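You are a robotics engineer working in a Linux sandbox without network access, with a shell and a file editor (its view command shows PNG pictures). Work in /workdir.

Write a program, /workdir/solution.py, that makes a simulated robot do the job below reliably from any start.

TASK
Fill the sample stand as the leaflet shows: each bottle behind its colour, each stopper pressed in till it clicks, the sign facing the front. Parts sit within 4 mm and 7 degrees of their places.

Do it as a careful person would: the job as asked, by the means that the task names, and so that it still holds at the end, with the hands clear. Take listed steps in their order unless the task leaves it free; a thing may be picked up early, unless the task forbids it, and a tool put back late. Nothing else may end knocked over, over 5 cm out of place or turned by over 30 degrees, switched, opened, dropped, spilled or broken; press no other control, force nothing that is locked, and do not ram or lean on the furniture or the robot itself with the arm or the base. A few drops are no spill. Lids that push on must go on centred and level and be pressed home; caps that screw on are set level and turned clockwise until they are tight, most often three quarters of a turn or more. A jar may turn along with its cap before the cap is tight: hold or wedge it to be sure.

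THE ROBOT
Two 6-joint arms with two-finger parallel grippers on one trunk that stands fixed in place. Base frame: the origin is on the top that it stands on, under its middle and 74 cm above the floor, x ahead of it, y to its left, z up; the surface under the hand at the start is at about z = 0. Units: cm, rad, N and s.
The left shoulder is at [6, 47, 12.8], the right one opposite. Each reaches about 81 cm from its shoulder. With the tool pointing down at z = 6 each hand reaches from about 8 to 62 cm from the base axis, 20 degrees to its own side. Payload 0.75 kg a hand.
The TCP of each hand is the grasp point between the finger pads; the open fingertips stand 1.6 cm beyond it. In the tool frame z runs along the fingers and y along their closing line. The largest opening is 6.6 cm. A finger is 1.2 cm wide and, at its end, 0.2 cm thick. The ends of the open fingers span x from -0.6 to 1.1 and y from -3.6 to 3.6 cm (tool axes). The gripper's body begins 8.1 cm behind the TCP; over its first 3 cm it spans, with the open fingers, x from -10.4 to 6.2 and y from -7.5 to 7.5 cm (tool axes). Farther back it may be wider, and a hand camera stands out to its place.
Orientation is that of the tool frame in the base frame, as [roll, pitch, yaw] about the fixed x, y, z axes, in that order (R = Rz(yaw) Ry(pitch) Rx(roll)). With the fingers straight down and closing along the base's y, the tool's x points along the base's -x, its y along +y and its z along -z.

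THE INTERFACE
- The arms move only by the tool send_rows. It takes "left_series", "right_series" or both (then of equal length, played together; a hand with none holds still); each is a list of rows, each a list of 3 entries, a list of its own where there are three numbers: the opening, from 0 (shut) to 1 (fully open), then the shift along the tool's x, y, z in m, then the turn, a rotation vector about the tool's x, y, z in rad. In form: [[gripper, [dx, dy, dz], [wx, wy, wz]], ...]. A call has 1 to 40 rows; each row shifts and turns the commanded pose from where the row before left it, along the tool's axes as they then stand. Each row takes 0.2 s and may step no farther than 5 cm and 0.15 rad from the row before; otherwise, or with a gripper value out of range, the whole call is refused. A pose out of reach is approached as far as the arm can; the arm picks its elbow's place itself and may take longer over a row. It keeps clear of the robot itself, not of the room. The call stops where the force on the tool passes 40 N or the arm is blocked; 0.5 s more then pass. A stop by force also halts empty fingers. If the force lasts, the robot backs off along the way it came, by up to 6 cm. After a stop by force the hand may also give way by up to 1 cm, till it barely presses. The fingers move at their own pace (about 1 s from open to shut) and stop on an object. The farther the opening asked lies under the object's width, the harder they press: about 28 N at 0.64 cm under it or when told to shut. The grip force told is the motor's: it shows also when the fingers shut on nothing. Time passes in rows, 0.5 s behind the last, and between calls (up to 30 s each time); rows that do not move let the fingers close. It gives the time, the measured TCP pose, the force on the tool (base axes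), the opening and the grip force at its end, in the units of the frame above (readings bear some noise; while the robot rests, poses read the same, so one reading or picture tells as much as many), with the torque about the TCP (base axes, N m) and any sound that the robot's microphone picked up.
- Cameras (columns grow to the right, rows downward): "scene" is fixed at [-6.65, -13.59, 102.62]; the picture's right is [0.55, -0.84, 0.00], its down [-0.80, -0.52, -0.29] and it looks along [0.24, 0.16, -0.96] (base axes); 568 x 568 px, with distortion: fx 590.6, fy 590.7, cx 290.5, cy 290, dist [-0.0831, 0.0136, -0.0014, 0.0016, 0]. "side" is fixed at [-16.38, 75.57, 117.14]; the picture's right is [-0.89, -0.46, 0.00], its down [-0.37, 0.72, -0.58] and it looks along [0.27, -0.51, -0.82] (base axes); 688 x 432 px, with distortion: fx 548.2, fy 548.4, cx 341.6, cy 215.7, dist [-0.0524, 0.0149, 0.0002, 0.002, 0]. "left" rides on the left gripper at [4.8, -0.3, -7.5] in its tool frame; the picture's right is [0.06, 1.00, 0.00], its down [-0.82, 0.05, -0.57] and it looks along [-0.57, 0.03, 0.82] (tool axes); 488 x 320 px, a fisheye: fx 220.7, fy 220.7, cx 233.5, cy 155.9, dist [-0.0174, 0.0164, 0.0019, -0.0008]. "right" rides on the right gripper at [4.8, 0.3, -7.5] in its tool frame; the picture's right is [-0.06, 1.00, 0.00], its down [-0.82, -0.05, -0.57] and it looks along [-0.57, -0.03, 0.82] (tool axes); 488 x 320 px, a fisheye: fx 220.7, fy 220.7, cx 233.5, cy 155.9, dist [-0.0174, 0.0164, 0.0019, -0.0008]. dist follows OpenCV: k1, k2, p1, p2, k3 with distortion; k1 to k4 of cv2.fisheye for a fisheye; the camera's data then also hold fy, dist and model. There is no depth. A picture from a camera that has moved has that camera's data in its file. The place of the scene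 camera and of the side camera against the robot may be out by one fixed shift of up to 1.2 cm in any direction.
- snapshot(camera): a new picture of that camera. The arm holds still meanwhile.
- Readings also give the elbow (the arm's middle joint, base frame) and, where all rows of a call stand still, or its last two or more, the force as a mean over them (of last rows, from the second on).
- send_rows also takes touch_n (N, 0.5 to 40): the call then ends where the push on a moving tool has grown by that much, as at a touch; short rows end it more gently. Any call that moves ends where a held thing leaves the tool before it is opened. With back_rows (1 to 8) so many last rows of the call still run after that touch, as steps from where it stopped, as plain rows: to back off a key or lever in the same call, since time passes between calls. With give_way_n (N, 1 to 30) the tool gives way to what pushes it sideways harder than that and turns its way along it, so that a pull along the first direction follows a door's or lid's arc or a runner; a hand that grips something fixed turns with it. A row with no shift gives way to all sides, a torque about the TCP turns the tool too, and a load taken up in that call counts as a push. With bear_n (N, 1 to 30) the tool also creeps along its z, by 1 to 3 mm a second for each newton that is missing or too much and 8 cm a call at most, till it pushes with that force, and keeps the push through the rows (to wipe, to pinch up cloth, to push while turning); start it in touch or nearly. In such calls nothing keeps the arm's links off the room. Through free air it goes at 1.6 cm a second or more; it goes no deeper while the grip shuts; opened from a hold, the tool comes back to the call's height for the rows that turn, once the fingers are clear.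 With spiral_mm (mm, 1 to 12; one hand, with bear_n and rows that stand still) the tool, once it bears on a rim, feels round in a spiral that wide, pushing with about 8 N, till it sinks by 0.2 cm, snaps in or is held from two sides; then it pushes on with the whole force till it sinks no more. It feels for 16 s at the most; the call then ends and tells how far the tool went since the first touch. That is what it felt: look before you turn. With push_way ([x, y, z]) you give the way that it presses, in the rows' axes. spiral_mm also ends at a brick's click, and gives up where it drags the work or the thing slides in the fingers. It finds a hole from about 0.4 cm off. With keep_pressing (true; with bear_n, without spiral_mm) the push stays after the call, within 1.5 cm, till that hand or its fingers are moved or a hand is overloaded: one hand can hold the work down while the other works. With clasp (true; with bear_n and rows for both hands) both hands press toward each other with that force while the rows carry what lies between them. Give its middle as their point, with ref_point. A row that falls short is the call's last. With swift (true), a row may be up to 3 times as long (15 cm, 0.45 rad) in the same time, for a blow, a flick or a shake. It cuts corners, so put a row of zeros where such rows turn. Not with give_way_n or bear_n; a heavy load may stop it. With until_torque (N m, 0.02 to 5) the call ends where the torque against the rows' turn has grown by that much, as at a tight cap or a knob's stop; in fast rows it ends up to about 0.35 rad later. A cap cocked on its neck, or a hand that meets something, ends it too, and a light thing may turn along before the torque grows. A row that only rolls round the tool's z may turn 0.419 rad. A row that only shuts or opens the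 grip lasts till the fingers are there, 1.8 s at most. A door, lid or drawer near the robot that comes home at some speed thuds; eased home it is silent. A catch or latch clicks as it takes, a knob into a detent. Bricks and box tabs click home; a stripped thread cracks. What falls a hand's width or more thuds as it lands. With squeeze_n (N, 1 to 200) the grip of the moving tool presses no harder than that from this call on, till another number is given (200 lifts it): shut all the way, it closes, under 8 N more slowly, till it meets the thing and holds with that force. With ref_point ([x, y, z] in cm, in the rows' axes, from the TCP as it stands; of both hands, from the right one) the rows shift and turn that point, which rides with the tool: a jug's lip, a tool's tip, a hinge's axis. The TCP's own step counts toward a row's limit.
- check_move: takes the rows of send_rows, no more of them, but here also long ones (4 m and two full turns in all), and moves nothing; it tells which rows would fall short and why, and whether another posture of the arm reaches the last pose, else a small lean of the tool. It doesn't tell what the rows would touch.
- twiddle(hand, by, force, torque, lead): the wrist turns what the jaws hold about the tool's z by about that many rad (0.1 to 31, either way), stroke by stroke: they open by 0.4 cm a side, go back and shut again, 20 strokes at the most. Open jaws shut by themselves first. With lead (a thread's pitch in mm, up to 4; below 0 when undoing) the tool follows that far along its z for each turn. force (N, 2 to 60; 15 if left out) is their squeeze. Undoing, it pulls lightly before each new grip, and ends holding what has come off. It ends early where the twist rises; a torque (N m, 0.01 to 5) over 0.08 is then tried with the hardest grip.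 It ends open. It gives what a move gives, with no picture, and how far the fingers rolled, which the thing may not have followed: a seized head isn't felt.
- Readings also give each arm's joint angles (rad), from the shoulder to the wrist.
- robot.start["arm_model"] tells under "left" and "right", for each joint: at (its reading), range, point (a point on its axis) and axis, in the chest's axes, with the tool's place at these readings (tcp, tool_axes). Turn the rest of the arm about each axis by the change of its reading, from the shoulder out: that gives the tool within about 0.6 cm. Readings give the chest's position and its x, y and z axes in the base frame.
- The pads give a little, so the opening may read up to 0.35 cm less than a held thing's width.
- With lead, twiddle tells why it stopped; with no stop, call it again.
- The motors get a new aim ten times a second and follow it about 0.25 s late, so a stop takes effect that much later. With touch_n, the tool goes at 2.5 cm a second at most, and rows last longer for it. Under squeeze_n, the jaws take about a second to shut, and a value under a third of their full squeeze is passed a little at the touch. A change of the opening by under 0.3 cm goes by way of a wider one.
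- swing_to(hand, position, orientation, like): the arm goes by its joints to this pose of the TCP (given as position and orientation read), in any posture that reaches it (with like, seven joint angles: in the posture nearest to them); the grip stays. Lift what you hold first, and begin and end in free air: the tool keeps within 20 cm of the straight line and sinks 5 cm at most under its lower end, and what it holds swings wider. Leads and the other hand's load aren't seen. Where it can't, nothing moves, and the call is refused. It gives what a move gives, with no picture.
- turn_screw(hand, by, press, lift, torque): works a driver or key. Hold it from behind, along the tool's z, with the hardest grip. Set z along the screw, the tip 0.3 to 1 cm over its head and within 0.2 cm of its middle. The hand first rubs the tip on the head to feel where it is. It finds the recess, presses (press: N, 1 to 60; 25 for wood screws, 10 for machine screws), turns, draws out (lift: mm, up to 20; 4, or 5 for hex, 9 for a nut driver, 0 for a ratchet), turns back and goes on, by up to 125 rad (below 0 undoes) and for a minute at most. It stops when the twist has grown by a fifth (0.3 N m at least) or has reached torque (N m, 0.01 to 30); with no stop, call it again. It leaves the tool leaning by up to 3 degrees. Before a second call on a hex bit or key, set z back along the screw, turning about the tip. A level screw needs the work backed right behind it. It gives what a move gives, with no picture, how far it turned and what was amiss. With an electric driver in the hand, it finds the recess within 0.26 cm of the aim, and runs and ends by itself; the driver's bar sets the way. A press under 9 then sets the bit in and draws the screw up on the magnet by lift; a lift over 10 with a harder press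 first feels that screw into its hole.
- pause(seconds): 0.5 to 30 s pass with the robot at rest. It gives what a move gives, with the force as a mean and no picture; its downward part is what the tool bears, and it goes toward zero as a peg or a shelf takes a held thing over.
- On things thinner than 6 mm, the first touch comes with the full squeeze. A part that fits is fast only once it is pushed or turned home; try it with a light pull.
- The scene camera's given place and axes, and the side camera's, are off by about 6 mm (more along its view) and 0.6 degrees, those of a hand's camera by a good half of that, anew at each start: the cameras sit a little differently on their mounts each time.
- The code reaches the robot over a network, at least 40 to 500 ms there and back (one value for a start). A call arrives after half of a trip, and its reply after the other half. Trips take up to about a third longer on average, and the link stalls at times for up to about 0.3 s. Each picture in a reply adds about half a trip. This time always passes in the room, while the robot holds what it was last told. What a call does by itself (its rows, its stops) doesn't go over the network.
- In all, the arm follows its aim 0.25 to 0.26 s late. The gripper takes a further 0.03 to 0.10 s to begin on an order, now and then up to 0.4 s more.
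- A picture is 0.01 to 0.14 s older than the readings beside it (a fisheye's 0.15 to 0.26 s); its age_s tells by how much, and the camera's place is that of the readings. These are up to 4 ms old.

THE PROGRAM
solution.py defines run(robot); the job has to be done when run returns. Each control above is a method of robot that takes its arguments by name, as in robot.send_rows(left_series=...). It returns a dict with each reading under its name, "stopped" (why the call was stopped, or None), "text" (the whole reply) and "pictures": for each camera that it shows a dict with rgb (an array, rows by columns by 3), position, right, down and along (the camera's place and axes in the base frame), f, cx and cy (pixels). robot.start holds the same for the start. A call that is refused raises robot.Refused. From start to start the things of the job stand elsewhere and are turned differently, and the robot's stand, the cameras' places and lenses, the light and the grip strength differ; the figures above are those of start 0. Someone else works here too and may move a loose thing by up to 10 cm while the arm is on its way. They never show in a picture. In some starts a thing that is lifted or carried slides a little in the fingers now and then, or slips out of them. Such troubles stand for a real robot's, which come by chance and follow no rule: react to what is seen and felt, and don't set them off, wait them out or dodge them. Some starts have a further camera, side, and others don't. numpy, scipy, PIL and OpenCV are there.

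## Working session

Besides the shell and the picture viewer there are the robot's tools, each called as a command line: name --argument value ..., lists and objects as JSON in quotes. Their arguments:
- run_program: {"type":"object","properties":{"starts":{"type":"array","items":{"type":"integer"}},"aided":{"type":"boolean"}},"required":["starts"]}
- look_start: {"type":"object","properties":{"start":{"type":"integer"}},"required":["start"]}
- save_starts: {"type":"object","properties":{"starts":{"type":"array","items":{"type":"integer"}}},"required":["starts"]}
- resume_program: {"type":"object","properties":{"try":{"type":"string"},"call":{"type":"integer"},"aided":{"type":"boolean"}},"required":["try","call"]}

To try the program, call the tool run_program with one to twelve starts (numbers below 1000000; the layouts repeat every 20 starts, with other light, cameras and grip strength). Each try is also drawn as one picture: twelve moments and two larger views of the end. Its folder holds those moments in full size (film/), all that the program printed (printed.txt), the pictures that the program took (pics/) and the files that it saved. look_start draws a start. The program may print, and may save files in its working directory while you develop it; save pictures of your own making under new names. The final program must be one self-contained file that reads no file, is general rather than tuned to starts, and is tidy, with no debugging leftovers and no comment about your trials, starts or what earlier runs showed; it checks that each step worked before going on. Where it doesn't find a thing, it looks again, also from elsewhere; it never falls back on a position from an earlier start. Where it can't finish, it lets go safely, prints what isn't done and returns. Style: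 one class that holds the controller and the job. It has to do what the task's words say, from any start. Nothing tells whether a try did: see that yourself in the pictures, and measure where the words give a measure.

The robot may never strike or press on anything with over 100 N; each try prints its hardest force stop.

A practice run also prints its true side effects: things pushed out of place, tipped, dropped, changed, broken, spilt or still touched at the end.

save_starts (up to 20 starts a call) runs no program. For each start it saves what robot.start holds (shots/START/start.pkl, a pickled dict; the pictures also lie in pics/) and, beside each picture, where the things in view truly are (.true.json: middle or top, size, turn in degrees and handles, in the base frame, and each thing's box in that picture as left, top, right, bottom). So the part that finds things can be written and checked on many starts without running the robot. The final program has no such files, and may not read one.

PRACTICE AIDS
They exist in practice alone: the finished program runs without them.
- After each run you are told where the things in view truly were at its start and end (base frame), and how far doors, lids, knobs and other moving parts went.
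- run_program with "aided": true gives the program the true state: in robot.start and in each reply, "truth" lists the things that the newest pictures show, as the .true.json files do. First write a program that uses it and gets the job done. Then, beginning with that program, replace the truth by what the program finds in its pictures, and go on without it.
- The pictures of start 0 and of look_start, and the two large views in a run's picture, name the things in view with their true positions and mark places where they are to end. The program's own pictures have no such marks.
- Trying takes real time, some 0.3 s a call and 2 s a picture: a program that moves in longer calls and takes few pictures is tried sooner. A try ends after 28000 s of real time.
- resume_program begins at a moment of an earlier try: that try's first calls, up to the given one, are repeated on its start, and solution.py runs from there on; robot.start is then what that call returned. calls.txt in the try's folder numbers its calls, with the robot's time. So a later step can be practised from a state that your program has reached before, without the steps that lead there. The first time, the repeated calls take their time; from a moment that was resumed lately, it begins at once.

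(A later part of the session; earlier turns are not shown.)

run_program --starts '[312,313,314,315,316,317,318,319]' --aided true

```text
start 312: the program ran to its end; ended at 3881 s after 1485 calls; force stops 0; side effects: ss stopper2 on the floor; picture: runs/030_start312/film.png
truly, at the start (base frame, cm): sample stand middle [35.4, 7.8, 2.0], turned 24.0 degrees; root bottle middle [52.8, 46.5, 4.1], turned 4.0 degrees; ginger bottle middle [18.6, 37.4, 4.1], turned -62.0 degrees; turmeric bottle middle [44.5, 27.7, 4.1], turned 12.0 degrees; galangal bottle middle [30.2, 39.8, 4.1], turned -23.0 degrees; cinnamon bottle middle [22.6, 28.6, 4.1], turned 2.0 degrees; clove bottle middle [33.5, 31.7, 4.1], turned 4.0 degrees; market sign middle [47.0, -27.0, 7.7], turned -90.0 degrees; cork stopper middle [30.2, -21.5, 2.0], turned -90.0 degrees; cork stopper middle [35.8, -21.5, 2.0], turned -90.0 degrees; cork stopper middle [30.2, -27.0, 2.0], turned -90.0 degrees; cork stopper middle [35.8, -27.0, 2.0], turned -90.0 degrees; cork stopper middle [30.2, -32.5, 2.0], turned -90.0 degrees; cork stopper middle [35.8, -32.5, 2.0], turned -90.0 degrees; stand leaflet middle [66.6, 2.8, 13.3], turned -88.0 degrees
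truly, at the end (base frame, cm): sample stand middle [31.6, 11.0, 2.0], turned 41.0 degrees; root bottle middle [22.2, 2.0, 5.5], turned -42.0 degrees; ginger bottle middle [13.4, -3.8, 1.7], turned 91.0 degrees; turmeric bottle middle [30.1, 8.8, 5.5], turned 6.0 degrees; galangal bottle middle [34.0, 12.2, 5.5], turned 12.0 degrees; cinnamon bottle middle [37.9, 15.6, 5.5], turned -97.0 degrees; clove bottle middle [37.2, 28.1, 1.7], turned 38.0 degrees; market sign middle [29.2, 13.6, 9.3], turned 41.0 degrees; cork stopper middle [39.4, -1.1, 1.3], turned -164.0 degrees; cork stopper middle [37.9, 15.6, 9.8], turned -17.0 degrees; cork stopper middle [51.3, -91.6, -72.6], turned -86.0 degrees; cork stopper middle [30.1, 8.8, 9.8], turned -79.0 degrees; cork stopper middle [30.2, -32.5, 2.0], turned -90.0 degrees; cork stopper middle [22.2, 2.0, 9.8], turned 137.0 degrees
not done: yellow, stopper 2, stopper 4, stopper 6
troubles 32 pics 366 calls 1486 real 5090 cpu 443

start 313: the program ran to its end; ended at 1973 s after 889 calls; force stops 0; side effects: none; picture: runs/030_start313/film.png
truly, at the start (base frame, cm): sample stand middle [27.1, -2.0, 2.0], turned -96.0 degrees; root bottle middle [41.8, 34.8, 4.1], turned -6.0 degrees; ginger bottle middle [22.6, 36.7, 4.1], turned 176.0 degrees; turmeric bottle middle [27.2, 21.4, 4.1], turned 6.0 degrees; galangal bottle middle [16.3, 33.4, 4.1], turned -151.0 degrees; cinnamon bottle middle [15.7, 14.9, 4.1], turned -36.0 degrees; clove bottle middle [29.7, 30.3, 4.1], turned 5.0 degrees; market sign middle [37.0, -37.0, 7.7], turned -90.0 degrees; cork stopper middle [20.2, -31.5, 2.0], turned -90.0 degrees; cork stopper middle [25.8, -31.5, 2.0], turned -90.0 degrees; cork stopper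 middle [20.2, -37.0, 2.0], turned -90.0 degrees; cork stopper middle [25.8, -37.0, 2.0], turned -90.0 degrees; cork stopper middle [20.2, -42.5, 2.0], turned -90.0 degrees; cork stopper middle [25.8, -42.5, 2.0], turned -90.0 degrees; stand leaflet middle [52.0, 7.2, 13.3], turned -77.0 degrees
truly, at the end (base frame, cm): sample stand middle [27.1, -2.0, 2.0], turned -96.0 degrees; root bottle middle [27.9, 11.0, 5.5], turned 58.0 degrees; ginger bottle middle [27.4, 5.9, 5.5], turned 110.0 degrees; turmeric bottle middle [26.8, 0.6, 5.5], turned -30.0 degrees; galangal bottle middle [26.3, -4.5, 5.5], turned -97.0 degrees; cinnamon bottle middle [25.7, -9.7, 5.5], turned -2.0 degrees; clove bottle middle [2.5, -10.0, 1.7], turned -171.0 degrees; market sign middle [30.7, -2.4, 9.3], turned -96.0 degrees; cork stopper middle [20.2, -31.5, 2.0], turned -90.0 degrees; cork stopper middle [25.7, -9.7, 9.8], turned -133.0 degrees; cork stopper middle [26.3, -4.5, 9.8], turned -48.0 degrees; cork stopper middle [26.8, 0.6, 9.8], turned -81.0 degrees; cork stopper middle [27.4, 5.9, 9.8], turned 143.0 degrees; cork stopper middle [27.9, 11.0, 9.8], turned 113.0 degrees
not done: black, stopper 6
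troubles 26 pics 227 calls 890 real 2217 cpu 315

start 314: the program ran to its end; ended at 1376 s after 567 calls; force stops 0; side effects: none; picture: runs/030_start314/film.png
truly, at the start (base frame, cm): sample stand middle [35.1, 9.6, 2.0], turned -105.0 degrees; root bottle middle [38.5, 56.1, 4.1], turned -3.0 degrees; ginger bottle middle [27.6, 51.5, 4.1], turned 22.0 degrees; turmeric bottle middle [37.9, 35.3, 4.1], turned -36.0 degrees; galangal bottle middle [35.1, 47.0, 4.1], turned -29.0 degrees; cinnamon bottle middle [25.4, 32.2, 4.1], turned -68.0 degrees; clove bottle middle [46.6, 46.0, 4.1], turned 90.0 degrees; market sign middle [47.0, -22.0, 7.7], turned -90.0 degrees; cork stopper middle [30.2, -16.5, 2.0], turned -90.0 degrees; cork stopper middle [35.8, -16.5, 2.0], turned -90.0 degrees; cork stopper middle [30.2, -22.0, 2.0], turned -90.0 degrees; cork stopper middle [35.8, -22.0, 2.0], turned -90.0 degrees; cork stopper middle [30.2, -27.5, 2.0], turned -90.0 degrees; cork stopper middle [35.8, -27.5, 2.0], turned -90.0 degrees; stand leaflet middle [61.2, 21.8, 13.3], turned -86.0 degrees
truly, at the end (base frame, cm): sample stand middle [34.8, 9.9, 2.0], turned -105.0 degrees; root bottle middle [37.7, 22.6, 5.5], turned -48.0 degrees; ginger bottle middle [36.3, 17.5, 5.5], turned -83.0 degrees; turmeric bottle middle [35.0, 12.5, 5.5], turned -112.0 degrees; galangal bottle middle [33.5, 7.5, 5.5], turned -120.0 degrees; cinnamon bottle middle [32.1, 2.6, 5.5], turned -122.0 degrees; clove bottle middle [30.8, -2.4, 5.5], turned -15.0 degrees; market sign middle [38.3, 9.0, 9.3], turned -105.0 degrees; cork stopper middle [30.8, -2.5, 9.8], turned -74.0 degrees; cork stopper middle [32.1, 2.6, 9.8], turned -75.0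 degrees; cork stopper middle [33.5, 7.5, 9.8], turned 94.0 degrees; cork stopper middle [35.0, 12.5, 9.8], turned -127.0 degrees; cork stopper middle [36.3, 17.5, 9.8], turned -96.0 degrees; cork stopper middle [37.7, 22.6, 9.8], turned -148.0 degrees
the stand is filled
troubles 8 pics 137 calls 568 real 1442 cpu 106

start 315: the program ran to its end; ended at 1101 s after 498 calls; force stops 0; side effects: none; picture: runs/030_start315/film.png
truly, at the start (base frame, cm): sample stand middle [29.9, 17.1, 2.0], turned -133.0 degrees; root bottle middle [51.3, 53.5, 4.1], turned 7.0 degrees; ginger bottle middle [24.8, 51.9, 4.1], turned 25.0 degrees; turmeric bottle middle [46.2, 38.3, 4.1], turned 8.0 degrees; galangal bottle middle [22.5, 44.8, 4.1], turned 17.0 degrees; cinnamon bottle middle [30.1, 40.4, 4.1], turned -9.0 degrees; clove bottle middle [33.5, 50.0, 4.1], turned 40.0 degrees; market sign middle [47.0, -17.0, 7.7], turned -90.0 degrees; cork stopper middle [30.2, -11.5, 2.0], turned -90.0 degrees; cork stopper middle [35.8, -11.5, 2.0], turned -90.0 degrees; cork stopper middle [30.2, -17.0, 2.0], turned -90.0 degrees; cork stopper middle [35.8, -17.0, 2.0], turned -90.0 degrees; cork stopper middle [30.2, -22.5, 2.0], turned -90.0 degrees; cork stopper middle [35.8, -22.5, 2.0], turned -90.0 degrees; stand leaflet middle [63.0, 23.5, 13.3], turned -97.0 degrees
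truly, at the end (base frame, cm): sample stand middle [29.9, 17.1, 2.0], turned -133.0 degrees; root bottle middle [38.4, 26.9, 5.5], turned -21.0 degrees; ginger bottle middle [34.9, 23.1, 5.5], turned 26.0 degrees; turmeric bottle middle [31.3, 19.3, 5.5], turned -96.0 degrees; galangal bottle middle [27.8, 15.5, 5.5], turned 138.0 degrees; cinnamon bottle middle [24.2, 11.8, 5.5], turned -113.0 degrees; clove bottle middle [20.7, 8.0, 5.5], turned -79.0 degrees; market sign middle [32.5, 14.6, 9.3], turned -133.0 degrees; cork stopper middle [20.7, 8.0, 9.8], turned -75.0 degrees; cork stopper middle [24.2, 11.8, 9.8], turned -43.0 degrees; cork stopper middle [27.8, 15.5, 9.8], turned -94.0 degrees; cork stopper middle [31.3, 19.3, 9.8], turned 5.0 degrees; cork stopper middle [34.9, 23.1, 9.8], turned -43.0 degrees; cork stopper middle [38.4, 26.9, 9.8], turned 39.0 degrees
the stand is filled
troubles 3 pics 112 calls 499 real 1168 cpu 92

start 316: the program ran to its end; ended at 4668 s after 1583 calls; force stops 0; side effects: none; picture: runs/030_start316/film.png
truly, at the start (base frame, cm): sample stand middle [30.7, -0.6, 2.0], turned -85.0 degrees; root bottle middle [38.1, 43.3, 4.1], turned -34.0 degrees; ginger bottle middle [31.6, 39.3, 4.1], turned -19.0 degrees; turmeric bottle middle [29.9, 25.5, 4.1], turned 30.0 degrees; galangal bottle middle [15.5, 31.7, 4.1], turned -151.0 degrees; cinnamon bottle middle [8.9, 11.8, 4.1], turned -13.0 degrees; clove bottle middle [37.9, 28.2, 4.1], turned 176.0 degrees; market sign middle [37.0, -32.0, 7.7], turned -90.0 degrees; cork stopper middle [20.2, -26.5, 2.0], turned -90.0 degrees; cork stopper middle [25.8, -26.5, 2.0], turned -90.0 degrees; cork stopper middle [20.2, -32.0, 2.0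], turned -90.0 degrees; cork stopper middle [25.8, -32.0, 2.0], turned -90.0 degrees; cork stopper middle [20.2, -37.5, 2.0], turned -90.0 degrees; cork stopper middle [25.8, -37.5, 2.0], turned -90.0 degrees; stand leaflet middle [54.2, 8.8, 13.3], turned -81.0 degrees
truly, at the end (base frame, cm): sample stand middle [27.9, -4.8, 2.0], turned -87.0 degrees; root bottle middle [26.8, 8.2, 5.5], turned 79.0 degrees; ginger bottle middle [27.1, 3.1, 5.5], turned -65.0 degrees; turmeric bottle middle [27.3, -2.1, 5.5], turned -76.0 degrees; galangal bottle middle [14.7, -21.9, 1.7], turned 92.0 degrees; cinnamon bottle middle [27.7, -12.7, 5.5], turned -35.0 degrees; clove bottle middle [10.7, 0.8, 4.1], turned 145.0 degrees; market sign middle [31.9, -4.6, 9.3], turned -87.0 degrees; cork stopper middle [20.2, -26.5, 2.0], turned -90.0 degrees; cork stopper middle [13.2, -7.8, 1.4], turned 126.0 degrees; cork stopper middle [13.9, 9.9, 1.3], turned -23.0 degrees; cork stopper middle [27.3, -2.1, 9.8], turned -89.0 degrees; cork stopper middle [27.1, 3.1, 9.8], turned -151.0 degrees; cork stopper middle [26.8, 8.2, 9.8], turned -178.0 degrees
not done: black, stopper 4, stopper 5, stopper 6
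troubles 56 pics 417 calls 1584 real 6235 cpu 491

start 317: the program ran to its end; ended at 1113 s after 530 calls; force stops 0; side effects: none; picture: runs/030_start317/film.png
truly, at the start (base frame, cm): sample stand middle [35.6, 4.4, 2.0], turned -111.0 degrees; root bottle middle [50.3, 49.7, 4.1], turned -14.0 degrees; ginger bottle middle [19.7, 42.0, 4.1], turned -32.0 degrees; turmeric bottle middle [33.5, 25.5, 4.1], turned 8.0 degrees; galangal bottle middle [35.4, 32.0, 4.1], turned 4.0 degrees; cinnamon bottle middle [19.0, 27.0, 4.1], turned 153.0 degrees; clove bottle middle [41.9, 36.5, 4.1], turned 108.0 degrees; market sign middle [47.0, -27.0, 7.7], turned -90.0 degrees; cork stopper middle [30.2, -21.5, 2.0], turned -90.0 degrees; cork stopper middle [35.8, -21.5, 2.0], turned -90.0 degrees; cork stopper middle [30.2, -27.0, 2.0], turned -90.0 degrees; cork stopper middle [35.8, -27.0, 2.0], turned -90.0 degrees; cork stopper middle [30.2, -32.5, 2.0], turned -90.0 degrees; cork stopper middle [35.8, -32.5, 2.0], turned -90.0 degrees; stand leaflet middle [62.9, 20.6, 13.3], turned -102.0 degrees
truly, at the end (base frame, cm): sample stand middle [35.5, 4.4, 2.0], turned -111.0 degrees; root bottle middle [39.7, 16.7, 5.5], turned -21.0 degrees; ginger bottle middle [37.8, 11.8, 5.5], turned -114.0 degrees; turmeric bottle middle [36.0, 7.1, 5.5], turned -13.0 degrees; galangal bottle middle [34.1, 2.1, 5.5], turned -77.0 degrees; cinnamon bottle middle [32.2, -2.5, 5.5], turned 102.0 degrees; clove bottle middle [30.4, -7.4, 5.5], turned 139.0 degrees; market sign middle [38.9, 3.2, 9.3], turned -111.0 degrees; cork stopper middle [30.4, -7.4, 9.8], turned -81.0 degrees; cork stopper middle [32.2, -2.5, 9.8], turned -97.0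 degrees; cork stopper middle [34.1, 2.1, 9.8], turned -51.0 degrees; cork stopper middle [36.0, 7.1, 9.8], turned -22.0 degrees; cork stopper middle [37.8, 11.8, 9.8], turned -89.0 degrees; cork stopper middle [39.7, 16.7, 9.8], turned 161.0 degrees
the stand is filled
troubles 2 pics 119 calls 531 real 1225 cpu 88

start 318: the program ran to its end; ended at 2923 s after 1025 calls; force stops 0; side effects: none; picture: runs/030_start318/film.png
truly, at the start (base frame, cm): sample stand middle [26.0, 8.4, 2.0], turned 89.0 degrees; root bottle middle [41.9, 34.3, 4.1], turned 24.0 degrees; ginger bottle middle [25.1, 45.5, 4.1], turned -30.0 degrees; turmeric bottle middle [32.1, 29.1, 4.1], turned -36.0 degrees; galangal bottle middle [18.3, 36.3, 4.1], turned -5.0 degrees; cinnamon bottle middle [38.4, 24.7, 4.1], turned 41.0 degrees; clove bottle middle [34.8, 39.3, 4.1], turned 12.0 degrees; market sign middle [42.0, -27.0, 7.7], turned -90.0 degrees; cork stopper middle [25.2, -21.5, 2.0], turned -90.0 degrees; cork stopper middle [30.8, -21.5, 2.0], turned -90.0 degrees; cork stopper middle [25.2, -27.0, 2.0], turned -90.0 degrees; cork stopper middle [30.8, -27.0, 2.0], turned -90.0 degrees; cork stopper middle [25.2, -32.5, 2.0], turned -90.0 degrees; cork stopper middle [30.8, -32.5, 2.0], turned -90.0 degrees; stand leaflet middle [60.1, 8.6, 13.3], turned -85.0 degrees
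truly, at the end (base frame, cm): sample stand middle [26.0, 8.4, 2.0], turned 89.0 degrees; root bottle middle [26.4, -4.6, 5.5], turned -52.0 degrees; ginger bottle middle [26.6, 0.6, 5.5], turned -105.0 degrees; turmeric bottle middle [26.6, 5.7, 5.5], turned -67.0 degrees; galangal bottle middle [26.7, 11.1, 5.5], turned -140.0 degrees; cinnamon bottle middle [26.7, 16.1, 5.5], turned 10.0 degrees; clove bottle middle [12.5, 6.2, 1.7], turned -68.0 degrees; market sign middle [22.5, 8.5, 9.3], turned 89.0 degrees; cork stopper middle [25.2, -21.5, 2.0], turned -90.0 degrees; cork stopper middle [26.7, 16.1, 9.8], turned -54.0 degrees; cork stopper middle [26.7, 11.1, 9.8], turned -30.0 degrees; cork stopper middle [26.6, 5.7, 9.8], turned -76.0 degrees; cork stopper middle [26.6, 0.6, 9.8], turned -46.0 degrees; cork stopper middle [26.4, -4.6, 9.8], turned -76.0 degrees
not done: black, stopper 6
troubles 3 pics 247 calls 1026 real 2809 cpu 323

start 319: the program ran to its end; ended at 1076 s after 426 calls; force stops 0; side effects: ss clove is still touched; picture: runs/030_start319/film.png
truly, at the start (base frame, cm): sample stand middle [24.6, -3.3, 2.0], turned -99.0 degrees; root bottle middle [30.5, 38.9, 4.1], turned -86.0 degrees; ginger bottle middle [11.3, 29.7, 4.1], turned -14.0 degrees; turmeric bottle middle [29.2, 22.2, 4.1], turned 21.0 degrees; galangal bottle middle [22.3, 34.6, 4.1], turned 102.0 degrees; cinnamon bottle middle [22.4, 24.0, 4.1], turned 134.0 degrees; clove bottle middle [36.7, 30.9, 4.1], turned -22.0 degrees; market sign middle [37.0, -32.0, 7.7], turned -90.0 degrees; cork stopper middle [20.2, -26.5, 2.0], turned -90.0 degrees; cork stopper middle [25.8, -26.5, 2.0], turned -90.0 degrees; cork stopper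 middle [20.2, -32.0, 2.0], turned -90.0 degrees; cork stopper middle [25.8, -32.0, 2.0], turned -90.0 degrees; cork stopper middle [20.2, -37.5, 2.0], turned -90.0 degrees; cork stopper middle [25.8, -37.5, 2.0], turned -90.0 degrees; stand leaflet middle [47.8, 5.1, 13.3], turned -92.0 degrees
truly, at the end (base frame, cm): sample stand middle [24.6, -3.3, 2.0], turned -99.0 degrees; root bottle middle [26.0, 9.6, 5.5], turned -125.0 degrees; ginger bottle middle [25.1, 4.6, 5.5], turned -24.0 degrees; turmeric bottle middle [24.3, -0.5, 5.5], turned -124.0 degrees; galangal bottle middle [23.7, -5.7, 5.5], turned -139.0 degrees; cinnamon bottle middle [22.8, -10.9, 5.5], turned 94.0 degrees; clove bottle middle [27.1, 44.7, 27.9], turned 102.0 degrees; market sign middle [37.0, -32.0, 7.7], turned -90.0 degrees; cork stopper middle [20.2, -26.5, 2.0], turned -90.0 degrees; cork stopper middle [25.8, -26.5, 2.0], turned -90.0 degrees; cork stopper middle [20.2, -32.0, 2.0], turned -90.0 degrees; cork stopper middle [25.8, -32.0, 2.0], turned -90.0 degrees; cork stopper middle [20.2, -37.5, 2.0], turned -90.0 degrees; cork stopper middle [25.8, -37.5, 2.0], turned -90.0 degrees
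not done: black, stopper 1, stopper 2, stopper 3, stopper 4, stopper 5, stopper 6, sign
troubles 12 pics 103 calls 427 real 1143 cpu 137
```

```bash
cd /workdir; for s in 313 318 319; do echo "=== $s"; grep -E "FORCED|TROUBLE|RESTING|true |SET_DOWN|DISLODGE|SEEK" runs/030_start$s/out.txt | cut -c1-140 | head -42; done
```

```text
=== 313
[32] FORCED DROP red at [31.5 14.93 25.76]
[32] TROUBLE red has slipped out of the fingers
[34] SEEK red t=119.2
[42]   RESTING red near [31.4 26.67 1.7] 3 views score 50.43 [31.5 26.59 1.7 90.0 60.0]
[42]      true root bottle [31.0 26.0 1.7] 90 -24.0
[51] SET_DOWN left red t=165.9
[65]   RESTING red near [15.25 1.32 1.7] 3 views score 64.77 [15.25 1.27 1.7 90.0 -90.0]
[65]      true root bottle [15.0 0.5 1.7] 90 -179.0
[216] FORCED DROP brown at [25.29 -5.19 20.35]
[216] TROUBLE brown has slipped out of the fingers
[218] SEEK brown t=490.0
[226]   RESTING brown near [11.32 6.43 1.7] 3 views score 62.05 [11.07 6.7 1.7 90.0 165.0]
[226]      true cinnamon bottle [10.9 5.8 1.7] 90 75.0
[234] SET_DOWN left brown t=540.4
[248]   RESTING brown near [15.07 1.04 1.7] 3 views score 62.61 [15.07 0.99 1.7 90.0 -90.0]
[248]      true cinnamon bottle [15.0 0.1 1.7] 90 -179.0
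[288] SET_DOWN left black t=683.8
[289] TROUBLE black has slipped out of the fingers
[292] SEEK black t=694.3
[301]   RESTING black near [49.92 66.95 1.7] 3 views score 46.15 [46.37 69.65 1.7 90.0 0.0]
[307] TROUBLE black is no longer where it was
[309] SEEK black t=740.1
[317]   RESTING black near [49.86 66.71 1.7] 3 views score 46.1 [46.16 69.56 1.7 90.0 0.0]
[323] TROUBLE black is no longer where it was
[325] SEEK black t=781.3
[333]   RESTING black near [50.01 66.86 1.7] 3 views score 46.29 [46.76 69.56 1.7 90.0 0.0]
[339] TROUBLE black is no longer where it was
[341] SEEK black t=822.4
[349]   RESTING black near [49.86 66.7 1.7] 3 views score 46.53 [46.61 69.55 1.7 90.0 0.0]
[355] TROUBLE black is no longer where it was
[357] SEEK black t=868.4
[365]   RESTING black near [50.01 66.86 1.7] 3 views score 46.18 [46.61 69.56 1.7 90.0 0.0]
[371] TROUBLE black is no longer where it was
[373] SEEK black t=915.9
[381]   RESTING black near [50.15 67.04 1.7] 3 views score 46.01 [46.6 69.44 1.7 90.0 0.0]
[387] TROUBLE black is no longer where it was
[387] SEEK black t=957.4
[395]   RESTING black near [49.79 66.78 1.7] 3 views score 45.99 [46.09 69.48 1.7 90.0 0.0]
[401] TROUBLE black is no longer where it was
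[403] SEEK black t=1000.9
[411]   RESTING black near [50.0 66.85 1.7] 3 views score 45.95 [46.45 69.7 1.7 90.0 0.0]
[417] TROUBLE black is no longer where it was
=== 318
[155] FORCED DROP green at [24.86 21.08 20.13]
[155] TROUBLE green has slipped out of the fingers
[158] SEEK green t=323.7
[166]   RESTING green near [18.25 26.55 4.1] 3 views score 37.1 [18.55 26.55 4.1 0.0 0.0]
[166]      true galangal bottle [18.0 26.0 4.1] 0 -125.0
[230] FORCED DROP black at [26.27 20.3 19.95]
[230] TROUBLE black has slipped out of the fingers
[239] TROUBLE black is no longer where it was
[241] SEEK black t=515.8
[249]   RESTING black near [12.01 53.72 1.7] 3 views score 0.0 [7.06 48.77 4.1 0.0 0.0]
[256]   RESTING black near [10.26 -53.88 1.7] 3 views score 0.0 [5.31 -54.48 4.1 0.0 0.0]
[263]   RESTING black near [7.78 38.73 1.7] 3 views score 0.0 [2.83 40.08 4.1 0.0 0.0]
[270]   RESTING black near [13.29 -39.49 3.1] 3 views score 0.0 [8.34 -44.44 4.1 0.0 0.0]
[277]   RESTING black near [26.69 22.14 5.7] 3 views score 36.37 [26.74 22.07 5.4 90.0 -120.0]
[277]      true clove bottle [26.1 21.6 5.7] 90 -35.0
[286] SET_DOWN left black t=656.5
[300]   RESTING black near [13.45 6.38 1.7] 3 views score 35.3 [13.51 6.42 1.7 90.0 -165.0]
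[300]      true clove bottle [13.0 6.0 1.7] 90 -69.0
[315] SET_DOWN right black t=738.5
[331]   RESTING black near [12.89 6.57 1.7] 3 views score 34.61 [12.97 6.32 1.7 90.0 -150.0]
[331]      true clove bottle [12.3 6.1 1.7] 90 -67.0
[346] SET_DOWN right black t=831.1
[362]   RESTING black near [13.29 6.87 1.7] 3 views score 33.77 [13.2 6.75 1.7 90.0 -165.0]
[362]      true clove bottle [12.7 6.3 1.7] 90 -68.0
[374] SET_DOWN right black t=925.8
[390]   RESTING black near [13.32 6.61 1.7] 3 views score 34.08 [13.39 6.51 1.7 90.0 -150.0]
[390]      true clove bottle [12.6 6.2 1.7] 90 -68.0
[401] SET_DOWN right black t=1017.1
[417]   RESTING black near [13.13 6.74 1.7] 3 views score 34.07 [13.04 6.62 1.7 90.0 -165.0]
[417]      true clove bottle [12.5 6.2 1.7] 90 -68.0
[428] SET_DOWN right black t=1109.7
[444]   RESTING black near [13.23 6.58 1.7] 3 views score 33.49 [13.3 6.48 1.7 90.0 -150.0]
[444]      true clove bottle [12.6 6.2 1.7] 90 -67.0
[455] SET_DOWN right black t=1199.0
[471]   RESTING black near [13.37 6.61 1.7] 3 views score 33.62 [13.3 6.51 1.7 90.0 -150.0]
[471]      true clove bottle [12.7 6.1 1.7] 90 -67.0
[481] SET_DOWN right black t=1284.7
[497]   RESTING black near [13.13 6.67 1.7] 3 views score 34.84 [13.2 6.57 1.7 90.0 -150.0]
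[497]      true clove bottle [12.5 6.2 1.7] 90 -67.0
[508] SET_DOWN right black t=1375.0
[524]   RESTING black near [13.44 6.74 1.7] 3 views score 35.88 [13.34 6.63 1.7 90.0 -165.0]
[524]      true clove bottle [12.8 6.2 1.7] 90 -68.0
=== 319
[92] FORCED DROP orange at [28.96 10.02 19.99]
[92] TROUBLE orange has slipped out of the fingers
[94] SEEK orange t=200.5
[102]   RESTING orange near [34.33 24.47 1.7] 3 views score 85.1 [34.61 24.45 1.7 90.0 45.0]
[102]      true turmeric bottle [33.7 23.9 1.7] 90 -43.0
[111] SET_DOWN left orange t=253.5
[128]   RESTING orange near [13.13 -0.68 1.7] 3 views score 71.1 [13.35 -0.73 1.7 90.0 150.0]
[128]      true turmeric bottle [12.6 -1.4 1.7] 90 68.0
[141] SET_DOWN left orange t=345.0
[158]   RESTING orange near [13.05 -0.62 1.7] 3 views score 69.11 [13.13 -0.82 1.7 90.0 150.0]
[158]      true turmeric bottle [12.5 -1.2 1.7] 90 68.0
[166] TROUBLE orange is not under the fingers
[171] TROUBLE the left hand finds no free way
[185] SET_DOWN right orange t=477.7
[202]   RESTING orange near [12.44 8.08 1.7] 3 views score 74.91 [12.18 8.03 1.7 90.0 105.0]
[202]      true turmeric bottle [11.6 7.6 1.7] 90 23.0
[247] FORCED DROP green at [27.99 6.0 19.38]
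[247] TROUBLE green has slipped out of the fingers
[250] SEEK green t=622.1
[258]   RESTING green near [29.97 24.19 1.7] 3 views score 63.47 [30.08 24.44 1.7 90.0 75.0]
[258]      true galangal bottle [29.3 24.2 1.7] 90 -5.0
[258] DISLODGE green t=647.5
[264]   RESTING green near [29.65 24.42 1.74] 3 views score 63.82 [29.95 24.47 1.7 90.0 90.0]
[264]      true galangal bottle [29.3 24.2 1.7] 90 -5.0
[276]   RESTING green near [30.45 31.6 1.75] 3 views score 67.42 [32.06 32.45 1.7 90.0 75.0]
[276]      true galangal bottle [31.3 32.1 1.7] 90 -18.0
[278] DISLODGE green t=699.2
[284]   RESTING green near [32.13 32.33 1.72] 3 views score 68.68 [32.1 32.43 1.7 90.0 75.0]
[284]      true galangal bottle [31.3 32.1 1.7] 90 -18.0
[286] DISLODGE green t=716.3
[292]   RESTING green near [32.14 32.34 1.73] 3 views score 68.2 [31.96 32.44 1.7 90.0 75.0]
[292]      true galangal bottle [31.3 32.1 1.7] 90 -18.0
[304]   RESTING green near [34.12 39.25 1.72] 3 views score 70.17 [34.53 39.79 1.7 90.0 75.0]
[304]      true galangal bottle [33.6 39.5 1.7] 90 -18.0
[313] SET_DOWN left green t=784.6
[397] SET_DOWN left black t=991.8
[398] FORCED DROP black at [34.63 21.9 17.92]
[398] TROUBLE black has slipped out of the fingers
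[401] SEEK black t=1001.3
[409]   RESTING black near [41.29 32.11 1.7] 3 views score 40.03 [41.81 32.21 1.7 90.0 30.0]
[409]      true clove bottle [40.9 32.0 1.7] 90 -55.0
[418] SET_DOWN left black t=1051.4
```

```bash
cd /workdir; sed -n '/^\[409\]/,$p' runs/030_start319/out.txt | cut -c1-170 | head -50; for s in 312; do echo "=== $s"; grep -E "FORCED|TROUBLE|RESTING|true |SET_DOWN|DISLODGE" runs/030_start$s/out.txt | cut -c1-125 | sed 's/ views score//; s/ bottle//; s/cork stopper/cork/' | head -120; done
```

```text
[409]   RESTING black near [41.29 32.11 1.7] 3 views score 40.03 [41.81 32.21 1.7 90.0 30.0]
[409]      true clove bottle [40.9 32.0 1.7] 90 -55.0
[409]     l black ok 39/0.61 d=0.19   err [0.74 0.3 0.02] tilt 89.7/90
[409] FETCH black t=1024.7
[411]     l black ok 56/0.88 56/0.88 d=0.04   err [0.73 0.28 -0.01] tilt 90.3/90
[411] GRASP left black [42.76 33.03 2.49 -2.56 0.95] t=1033.8
[414]   settled in 2 [-0.01 -0.02 0.16]
[415]     l black ok 53/0.82 52/0.80 d=0.02   err [0.75 0.28 -0.01] tilt 90.3/90
[416]   lowered left -0.17 F [0.5 0.9 1.2]
[418] DELIVER left black t=1051.4
[418] SET_DOWN left black t=1051.4
[418] TROUBLE the left hand finds no free way
[418] RECOVER t=1051.4
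[420] DELIVER left black t=1056.2
[420] SET_DOWN left black t=1056.2
[420] TROUBLE the left hand finds no free way
[420] RECOVER t=1056.2
[422] DELIVER left black t=1060.7
[422] SET_DOWN left black t=1060.7
[422] TROUBLE the left hand finds no free way
[422] RECOVER t=1060.7
[423] DELIVER left black t=1062.5
[423] SET_DOWN left black t=1062.5
[423] TROUBLE the left hand finds no free way
[423] RECOVER t=1062.5
[424] DELIVER left black t=1064.6
[424] SET_DOWN left black t=1064.6
[424] TROUBLE the left hand finds no free way
[424] RECOVER t=1064.6
[425] DELIVER left black t=1066.9
[425] SET_DOWN left black t=1066.9
[425] TROUBLE the left hand finds no free way
[425] SET_DOWN left black t=1066.9
[425] TROUBLE the left hand finds no free way
=== 312
[103] FORCED DROP yellow at [26.58 25.34 19.99]
[103] TROUBLE yellow has slipped out of the fingers
[114]   RESTING yellow near [24.93 37.52 1.7] 3 69.39 [25.18 37.44 1.7 90.0 60.0]
[114]      true ginger [24.8 36.6 1.7] 90 -21.0
[122] SET_DOWN left yellow t=217.0
[138]   RESTING yellow near [13.43 -0.5 1.7] 3 73.45 [13.33 -0.54 1.7 90.0 165.0]
[138]      true ginger [13.4 -1.3 1.7] 90 67.0
[152] SET_DOWN left yellow t=318.1
[169]   RESTING yellow near [13.2 -0.59 1.7] 3 78.28 [13.12 -0.64 1.7 90.0 150.0]
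[169]      true ginger [13.1 -1.7 1.7] 90 67.0
[179] SET_DOWN right yellow t=393.9
[194]   RESTING yellow near [13.36 -2.89 1.7] 3 86.75 [13.46 -2.89 1.7 90.0 180.0]
[194]      true ginger [13.4 -3.8 1.7] 90 91.0
[203] SET_DOWN right yellow t=451.4
[218]   RESTING yellow near [13.29 -3.01 1.7] 3 88.73 [13.24 -3.01 1.7 90.0 180.0]
[218]      true ginger [13.2 -3.9 1.7] 90 91.0
[227] SET_DOWN right yellow t=507.0
[242]   RESTING yellow near [13.34 -2.87 1.7] 3 87.55 [13.29 -2.87 1.7 90.0 180.0]
[242]      true ginger [13.3 -3.8 1.7] 90 92.0
[251] SET_DOWN right yellow t=563.2
[266]   RESTING yellow near [13.45 -2.78 1.7] 3 86.12 [13.4 -2.78 1.7 90.0 180.0]
[266]      true ginger [13.4 -3.6 1.7] 90 91.0
[275] SET_DOWN right yellow t=619.2
[290]   RESTING yellow near [13.35 -2.98 1.7] 3 86.93 [13.3 -2.98 1.7 90.0 180.0]
[290]      true ginger [13.3 -3.9 1.7] 90 92.0
[299] SET_DOWN right yellow t=675.4
[314]   RESTING yellow near [13.28 -2.89 1.7] 3 86.49 [13.23 -2.89 1.7 90.0 180.0]
[314]      true ginger [13.3 -3.8 1.7] 90 92.0
[323] SET_DOWN right yellow t=731.1
[338]   RESTING yellow near [13.35 -2.91 1.7] 3 87.6 [13.3 -2.91 1.7 90.0 180.0]
[338]      true ginger [13.4 -3.8 1.7] 90 91.0
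[348] SET_DOWN right yellow t=789.9
[363]   RESTING yellow near [13.4 -2.9 1.7] 3 87.2 [13.35 -2.9 1.7 90.0 180.0]
[363]      true ginger [13.4 -3.8 1.7] 90 91.0
[421] FORCED DROP brown at [41.09 12.14 19.81]
[421] TROUBLE brown has slipped out of the fingers
[432]   RESTING brown near [35.73 23.26 1.7] 3 75.57 [35.85 23.51 1.7 90.0 75.0]
[432]      true cinnamon [36.0 22.3 1.7] 90 -16.0
[475] FORCED DROP black at [47.74 12.56 20.35]
[475] TROUBLE black has slipped out of the fingers
[489] SET_DOWN right yellow t=1143.7
[504]   RESTING yellow near [13.31 -2.99 1.7] 3 87.81 [13.26 -2.99 1.7 90.0 180.0]
[504]      true ginger [13.3 -3.9 1.7] 90 92.0
[513] SET_DOWN right yellow t=1202.8
[528]   RESTING yellow near [13.41 -2.94 1.7] 3 87.21 [13.36 -2.94 1.7 90.0 180.0]
[528]      true ginger [13.4 -3.8 1.7] 90 91.0
[537] SET_DOWN right yellow t=1264.3
[552]   RESTING yellow near [13.31 -2.82 1.7] 3 86.49 [13.26 -2.97 1.7 90.0 180.0]
[552]      true ginger [13.3 -3.8 1.7] 90 93.0
[562] SET_DOWN right yellow t=1327.3
[577]   RESTING yellow near [13.35 -2.96 1.7] 3 87.64 [13.3 -2.96 1.7 90.0 180.0]
[577]      true ginger [13.4 -3.8 1.7] 90 91.0
[586] SET_DOWN right yellow t=1387.8
[601]   RESTING yellow near [13.41 -2.87 1.7] 3 86.6 [13.36 -2.87 1.7 90.0 180.0]
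[601]      true ginger [13.5 -3.7 1.7] 90 90.0
[610] SET_DOWN right yellow t=1448.1
[625]   RESTING yellow near [13.43 -2.79 1.7] 3 89.04 [13.38 -2.79 1.7 90.0 180.0]
[625]      true ginger [13.5 -3.7 1.7] 90 91.0
[634] SET_DOWN right yellow t=1508.0
[649]   RESTING yellow near [13.46 -2.85 1.7] 3 87.3 [13.41 -2.85 1.7 90.0 180.0]
[649]      true ginger [13.5 -3.7 1.7] 90 91.0
[658] SET_DOWN right yellow t=1568.1
[673]   RESTING yellow near [13.45 -2.83 1.7] 3 84.39 [13.55 -2.83 1.7 90.0 180.0]
[673]      true ginger [13.6 -3.7 1.7] 90 92.0
[682] SET_DOWN right yellow t=1628.1
[697]   RESTING yellow near [13.28 -2.95 1.7] 3 86.15 [13.23 -2.95 1.7 90.0 180.0]
[697]      true ginger [13.3 -3.8 1.7] 90 92.0
[706] SET_DOWN right yellow t=1687.4
[721]   RESTING yellow near [13.25 -2.98 1.7] 3 86.6 [13.35 -2.98 1.7 90.0 180.0]
[721]      true ginger [13.4 -3.8 1.7] 90 90.0
[730] SET_DOWN right yellow t=1746.4
[745]   RESTING yellow near [13.3 -2.9 1.7] 3 85.03 [13.4 -3.05 1.7 90.0 180.0]
[745]      true ginger [13.4 -3.8 1.7] 90 92.0
[755] SET_DOWN right yellow t=1809.5
[770]   RESTING yellow near [13.34 -2.95 1.7] 3 87.72 [13.29 -2.95 1.7 90.0 180.0]
[770]      true ginger [13.4 -3.8 1.7] 90 91.0
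[780] FORCED DROP stopper 1 at [35.75 -16.56 16.84]
[780] TROUBLE stopper 1 has slipped out of the fingers
[792]   RESTING stopper 1 near [39.91 -6.29 1.35] 3 114.75 [38.61 -5.18 1.35 90.0 -60.0]
[792]      true cork [38.7 -6.3 1.4] 91 -159.0
[850] FORCED DROP stopper 4 at [31.41 -25.98 16.18]
[850] TROUBLE stopper 4 has slipped out of the fingers
[861]   RESTING stopper 4 near [55.09 25.6 1.35] 3 34.42 [56.09 22.28 1.35 90.0 -15.0]
[861] DISLODGE stopper 4 t=2047.3
[867]   RESTING stopper 4 near [56.09 22.28 1.35] 3 35.43 [56.18 22.25 1.35 90.0 -15.0]
[867] TROUBLE stopper 4 is out of reach
[870] DISLODGE stopper 4 t=2068.0
[876]   RESTING stopper 4 near [56.18 22.25 1.35] 3 34.99 [56.28 22.23 1.35 90.0 -15.0]
[876] TROUBLE stopper 4 is out of reach
[879] DISLODGE stopper 4 t=2087.6
[885]   RESTING stopper 4 near [56.28 22.23 1.35] 3 33.64 [56.23 22.35 1.35 90.0 -15.0]
[885] TROUBLE stopper 4 is out of reach
[888] DISLODGE stopper 4 t=2107.0
[894]   RESTING stopper 4 near [56.23 22.35 1.35] 3 31.98 [56.33 22.35 1.35 90.0 0.0]
[894] TROUBLE stopper 4 is out of reach
[897] DISLODGE stopper 4 t=2126.5
[903]   RESTING stopper 4 near [56.33 22.35 1.35] 3 30.39 [56.28 22.5 1.35 90.0 0.0]
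[903] TROUBLE stopper 4 is out of reach
[906] DISLODGE stopper 4 t=2146.2
[912]   RESTING stopper 4 near [56.28 22.5 1.35] 3 31.5 [56.22 22.48 1.35 90.0 -15.0]
[912] TROUBLE stopper 4 is out of reach
[924] SET_DOWN right stopper 5 t=2194.5
[965] SET_DOWN right stopper 6 t=2304.8
[1014] TROUBLE stopper 6 does not go in
[1051] TROUBLE the seat of stopper 6 cannot be made out
[1065] TROUBLE the seat of stopper 6 cannot be made out
[1083] TROUBLE the seat of stopper 6 cannot be made out
[1118] TROUBLE stopper 6 does not go in
[1152] TROUBLE stopper 6 does not go in
[1166] TROUBLE the seat of stopper 6 cannot be made out
[1166] SET_DOWN left stopper 6 t=2888.2
[1174] DISLODGE stopper 4 t=2909.8
[1180]   RESTING stopper 4 near [56.22 22.48 1.35] 3 33.07 [56.17 22.63 1.35 90.0 0.0]
[1180] TROUBLE stopper 4 is out of reach
[1183] DISLODGE stopper 4 t=2930.9
[1189]   RESTING stopper 4 near [56.17 22.63 1.35] 3 33.72 [56.27 22.15 1.35 90.0 -15.0]
[1189] TROUBLE stopper 4 is out of reach
[1192] DISLODGE stopper 4 t=2950.9
[1198]   RESTING stopper 4 near [56.27 22.15 1.35] 3 32.6 [56.22 22.42 1.35 90.0 -15.0]
[1198] TROUBLE stopper 4 is out of reach
```

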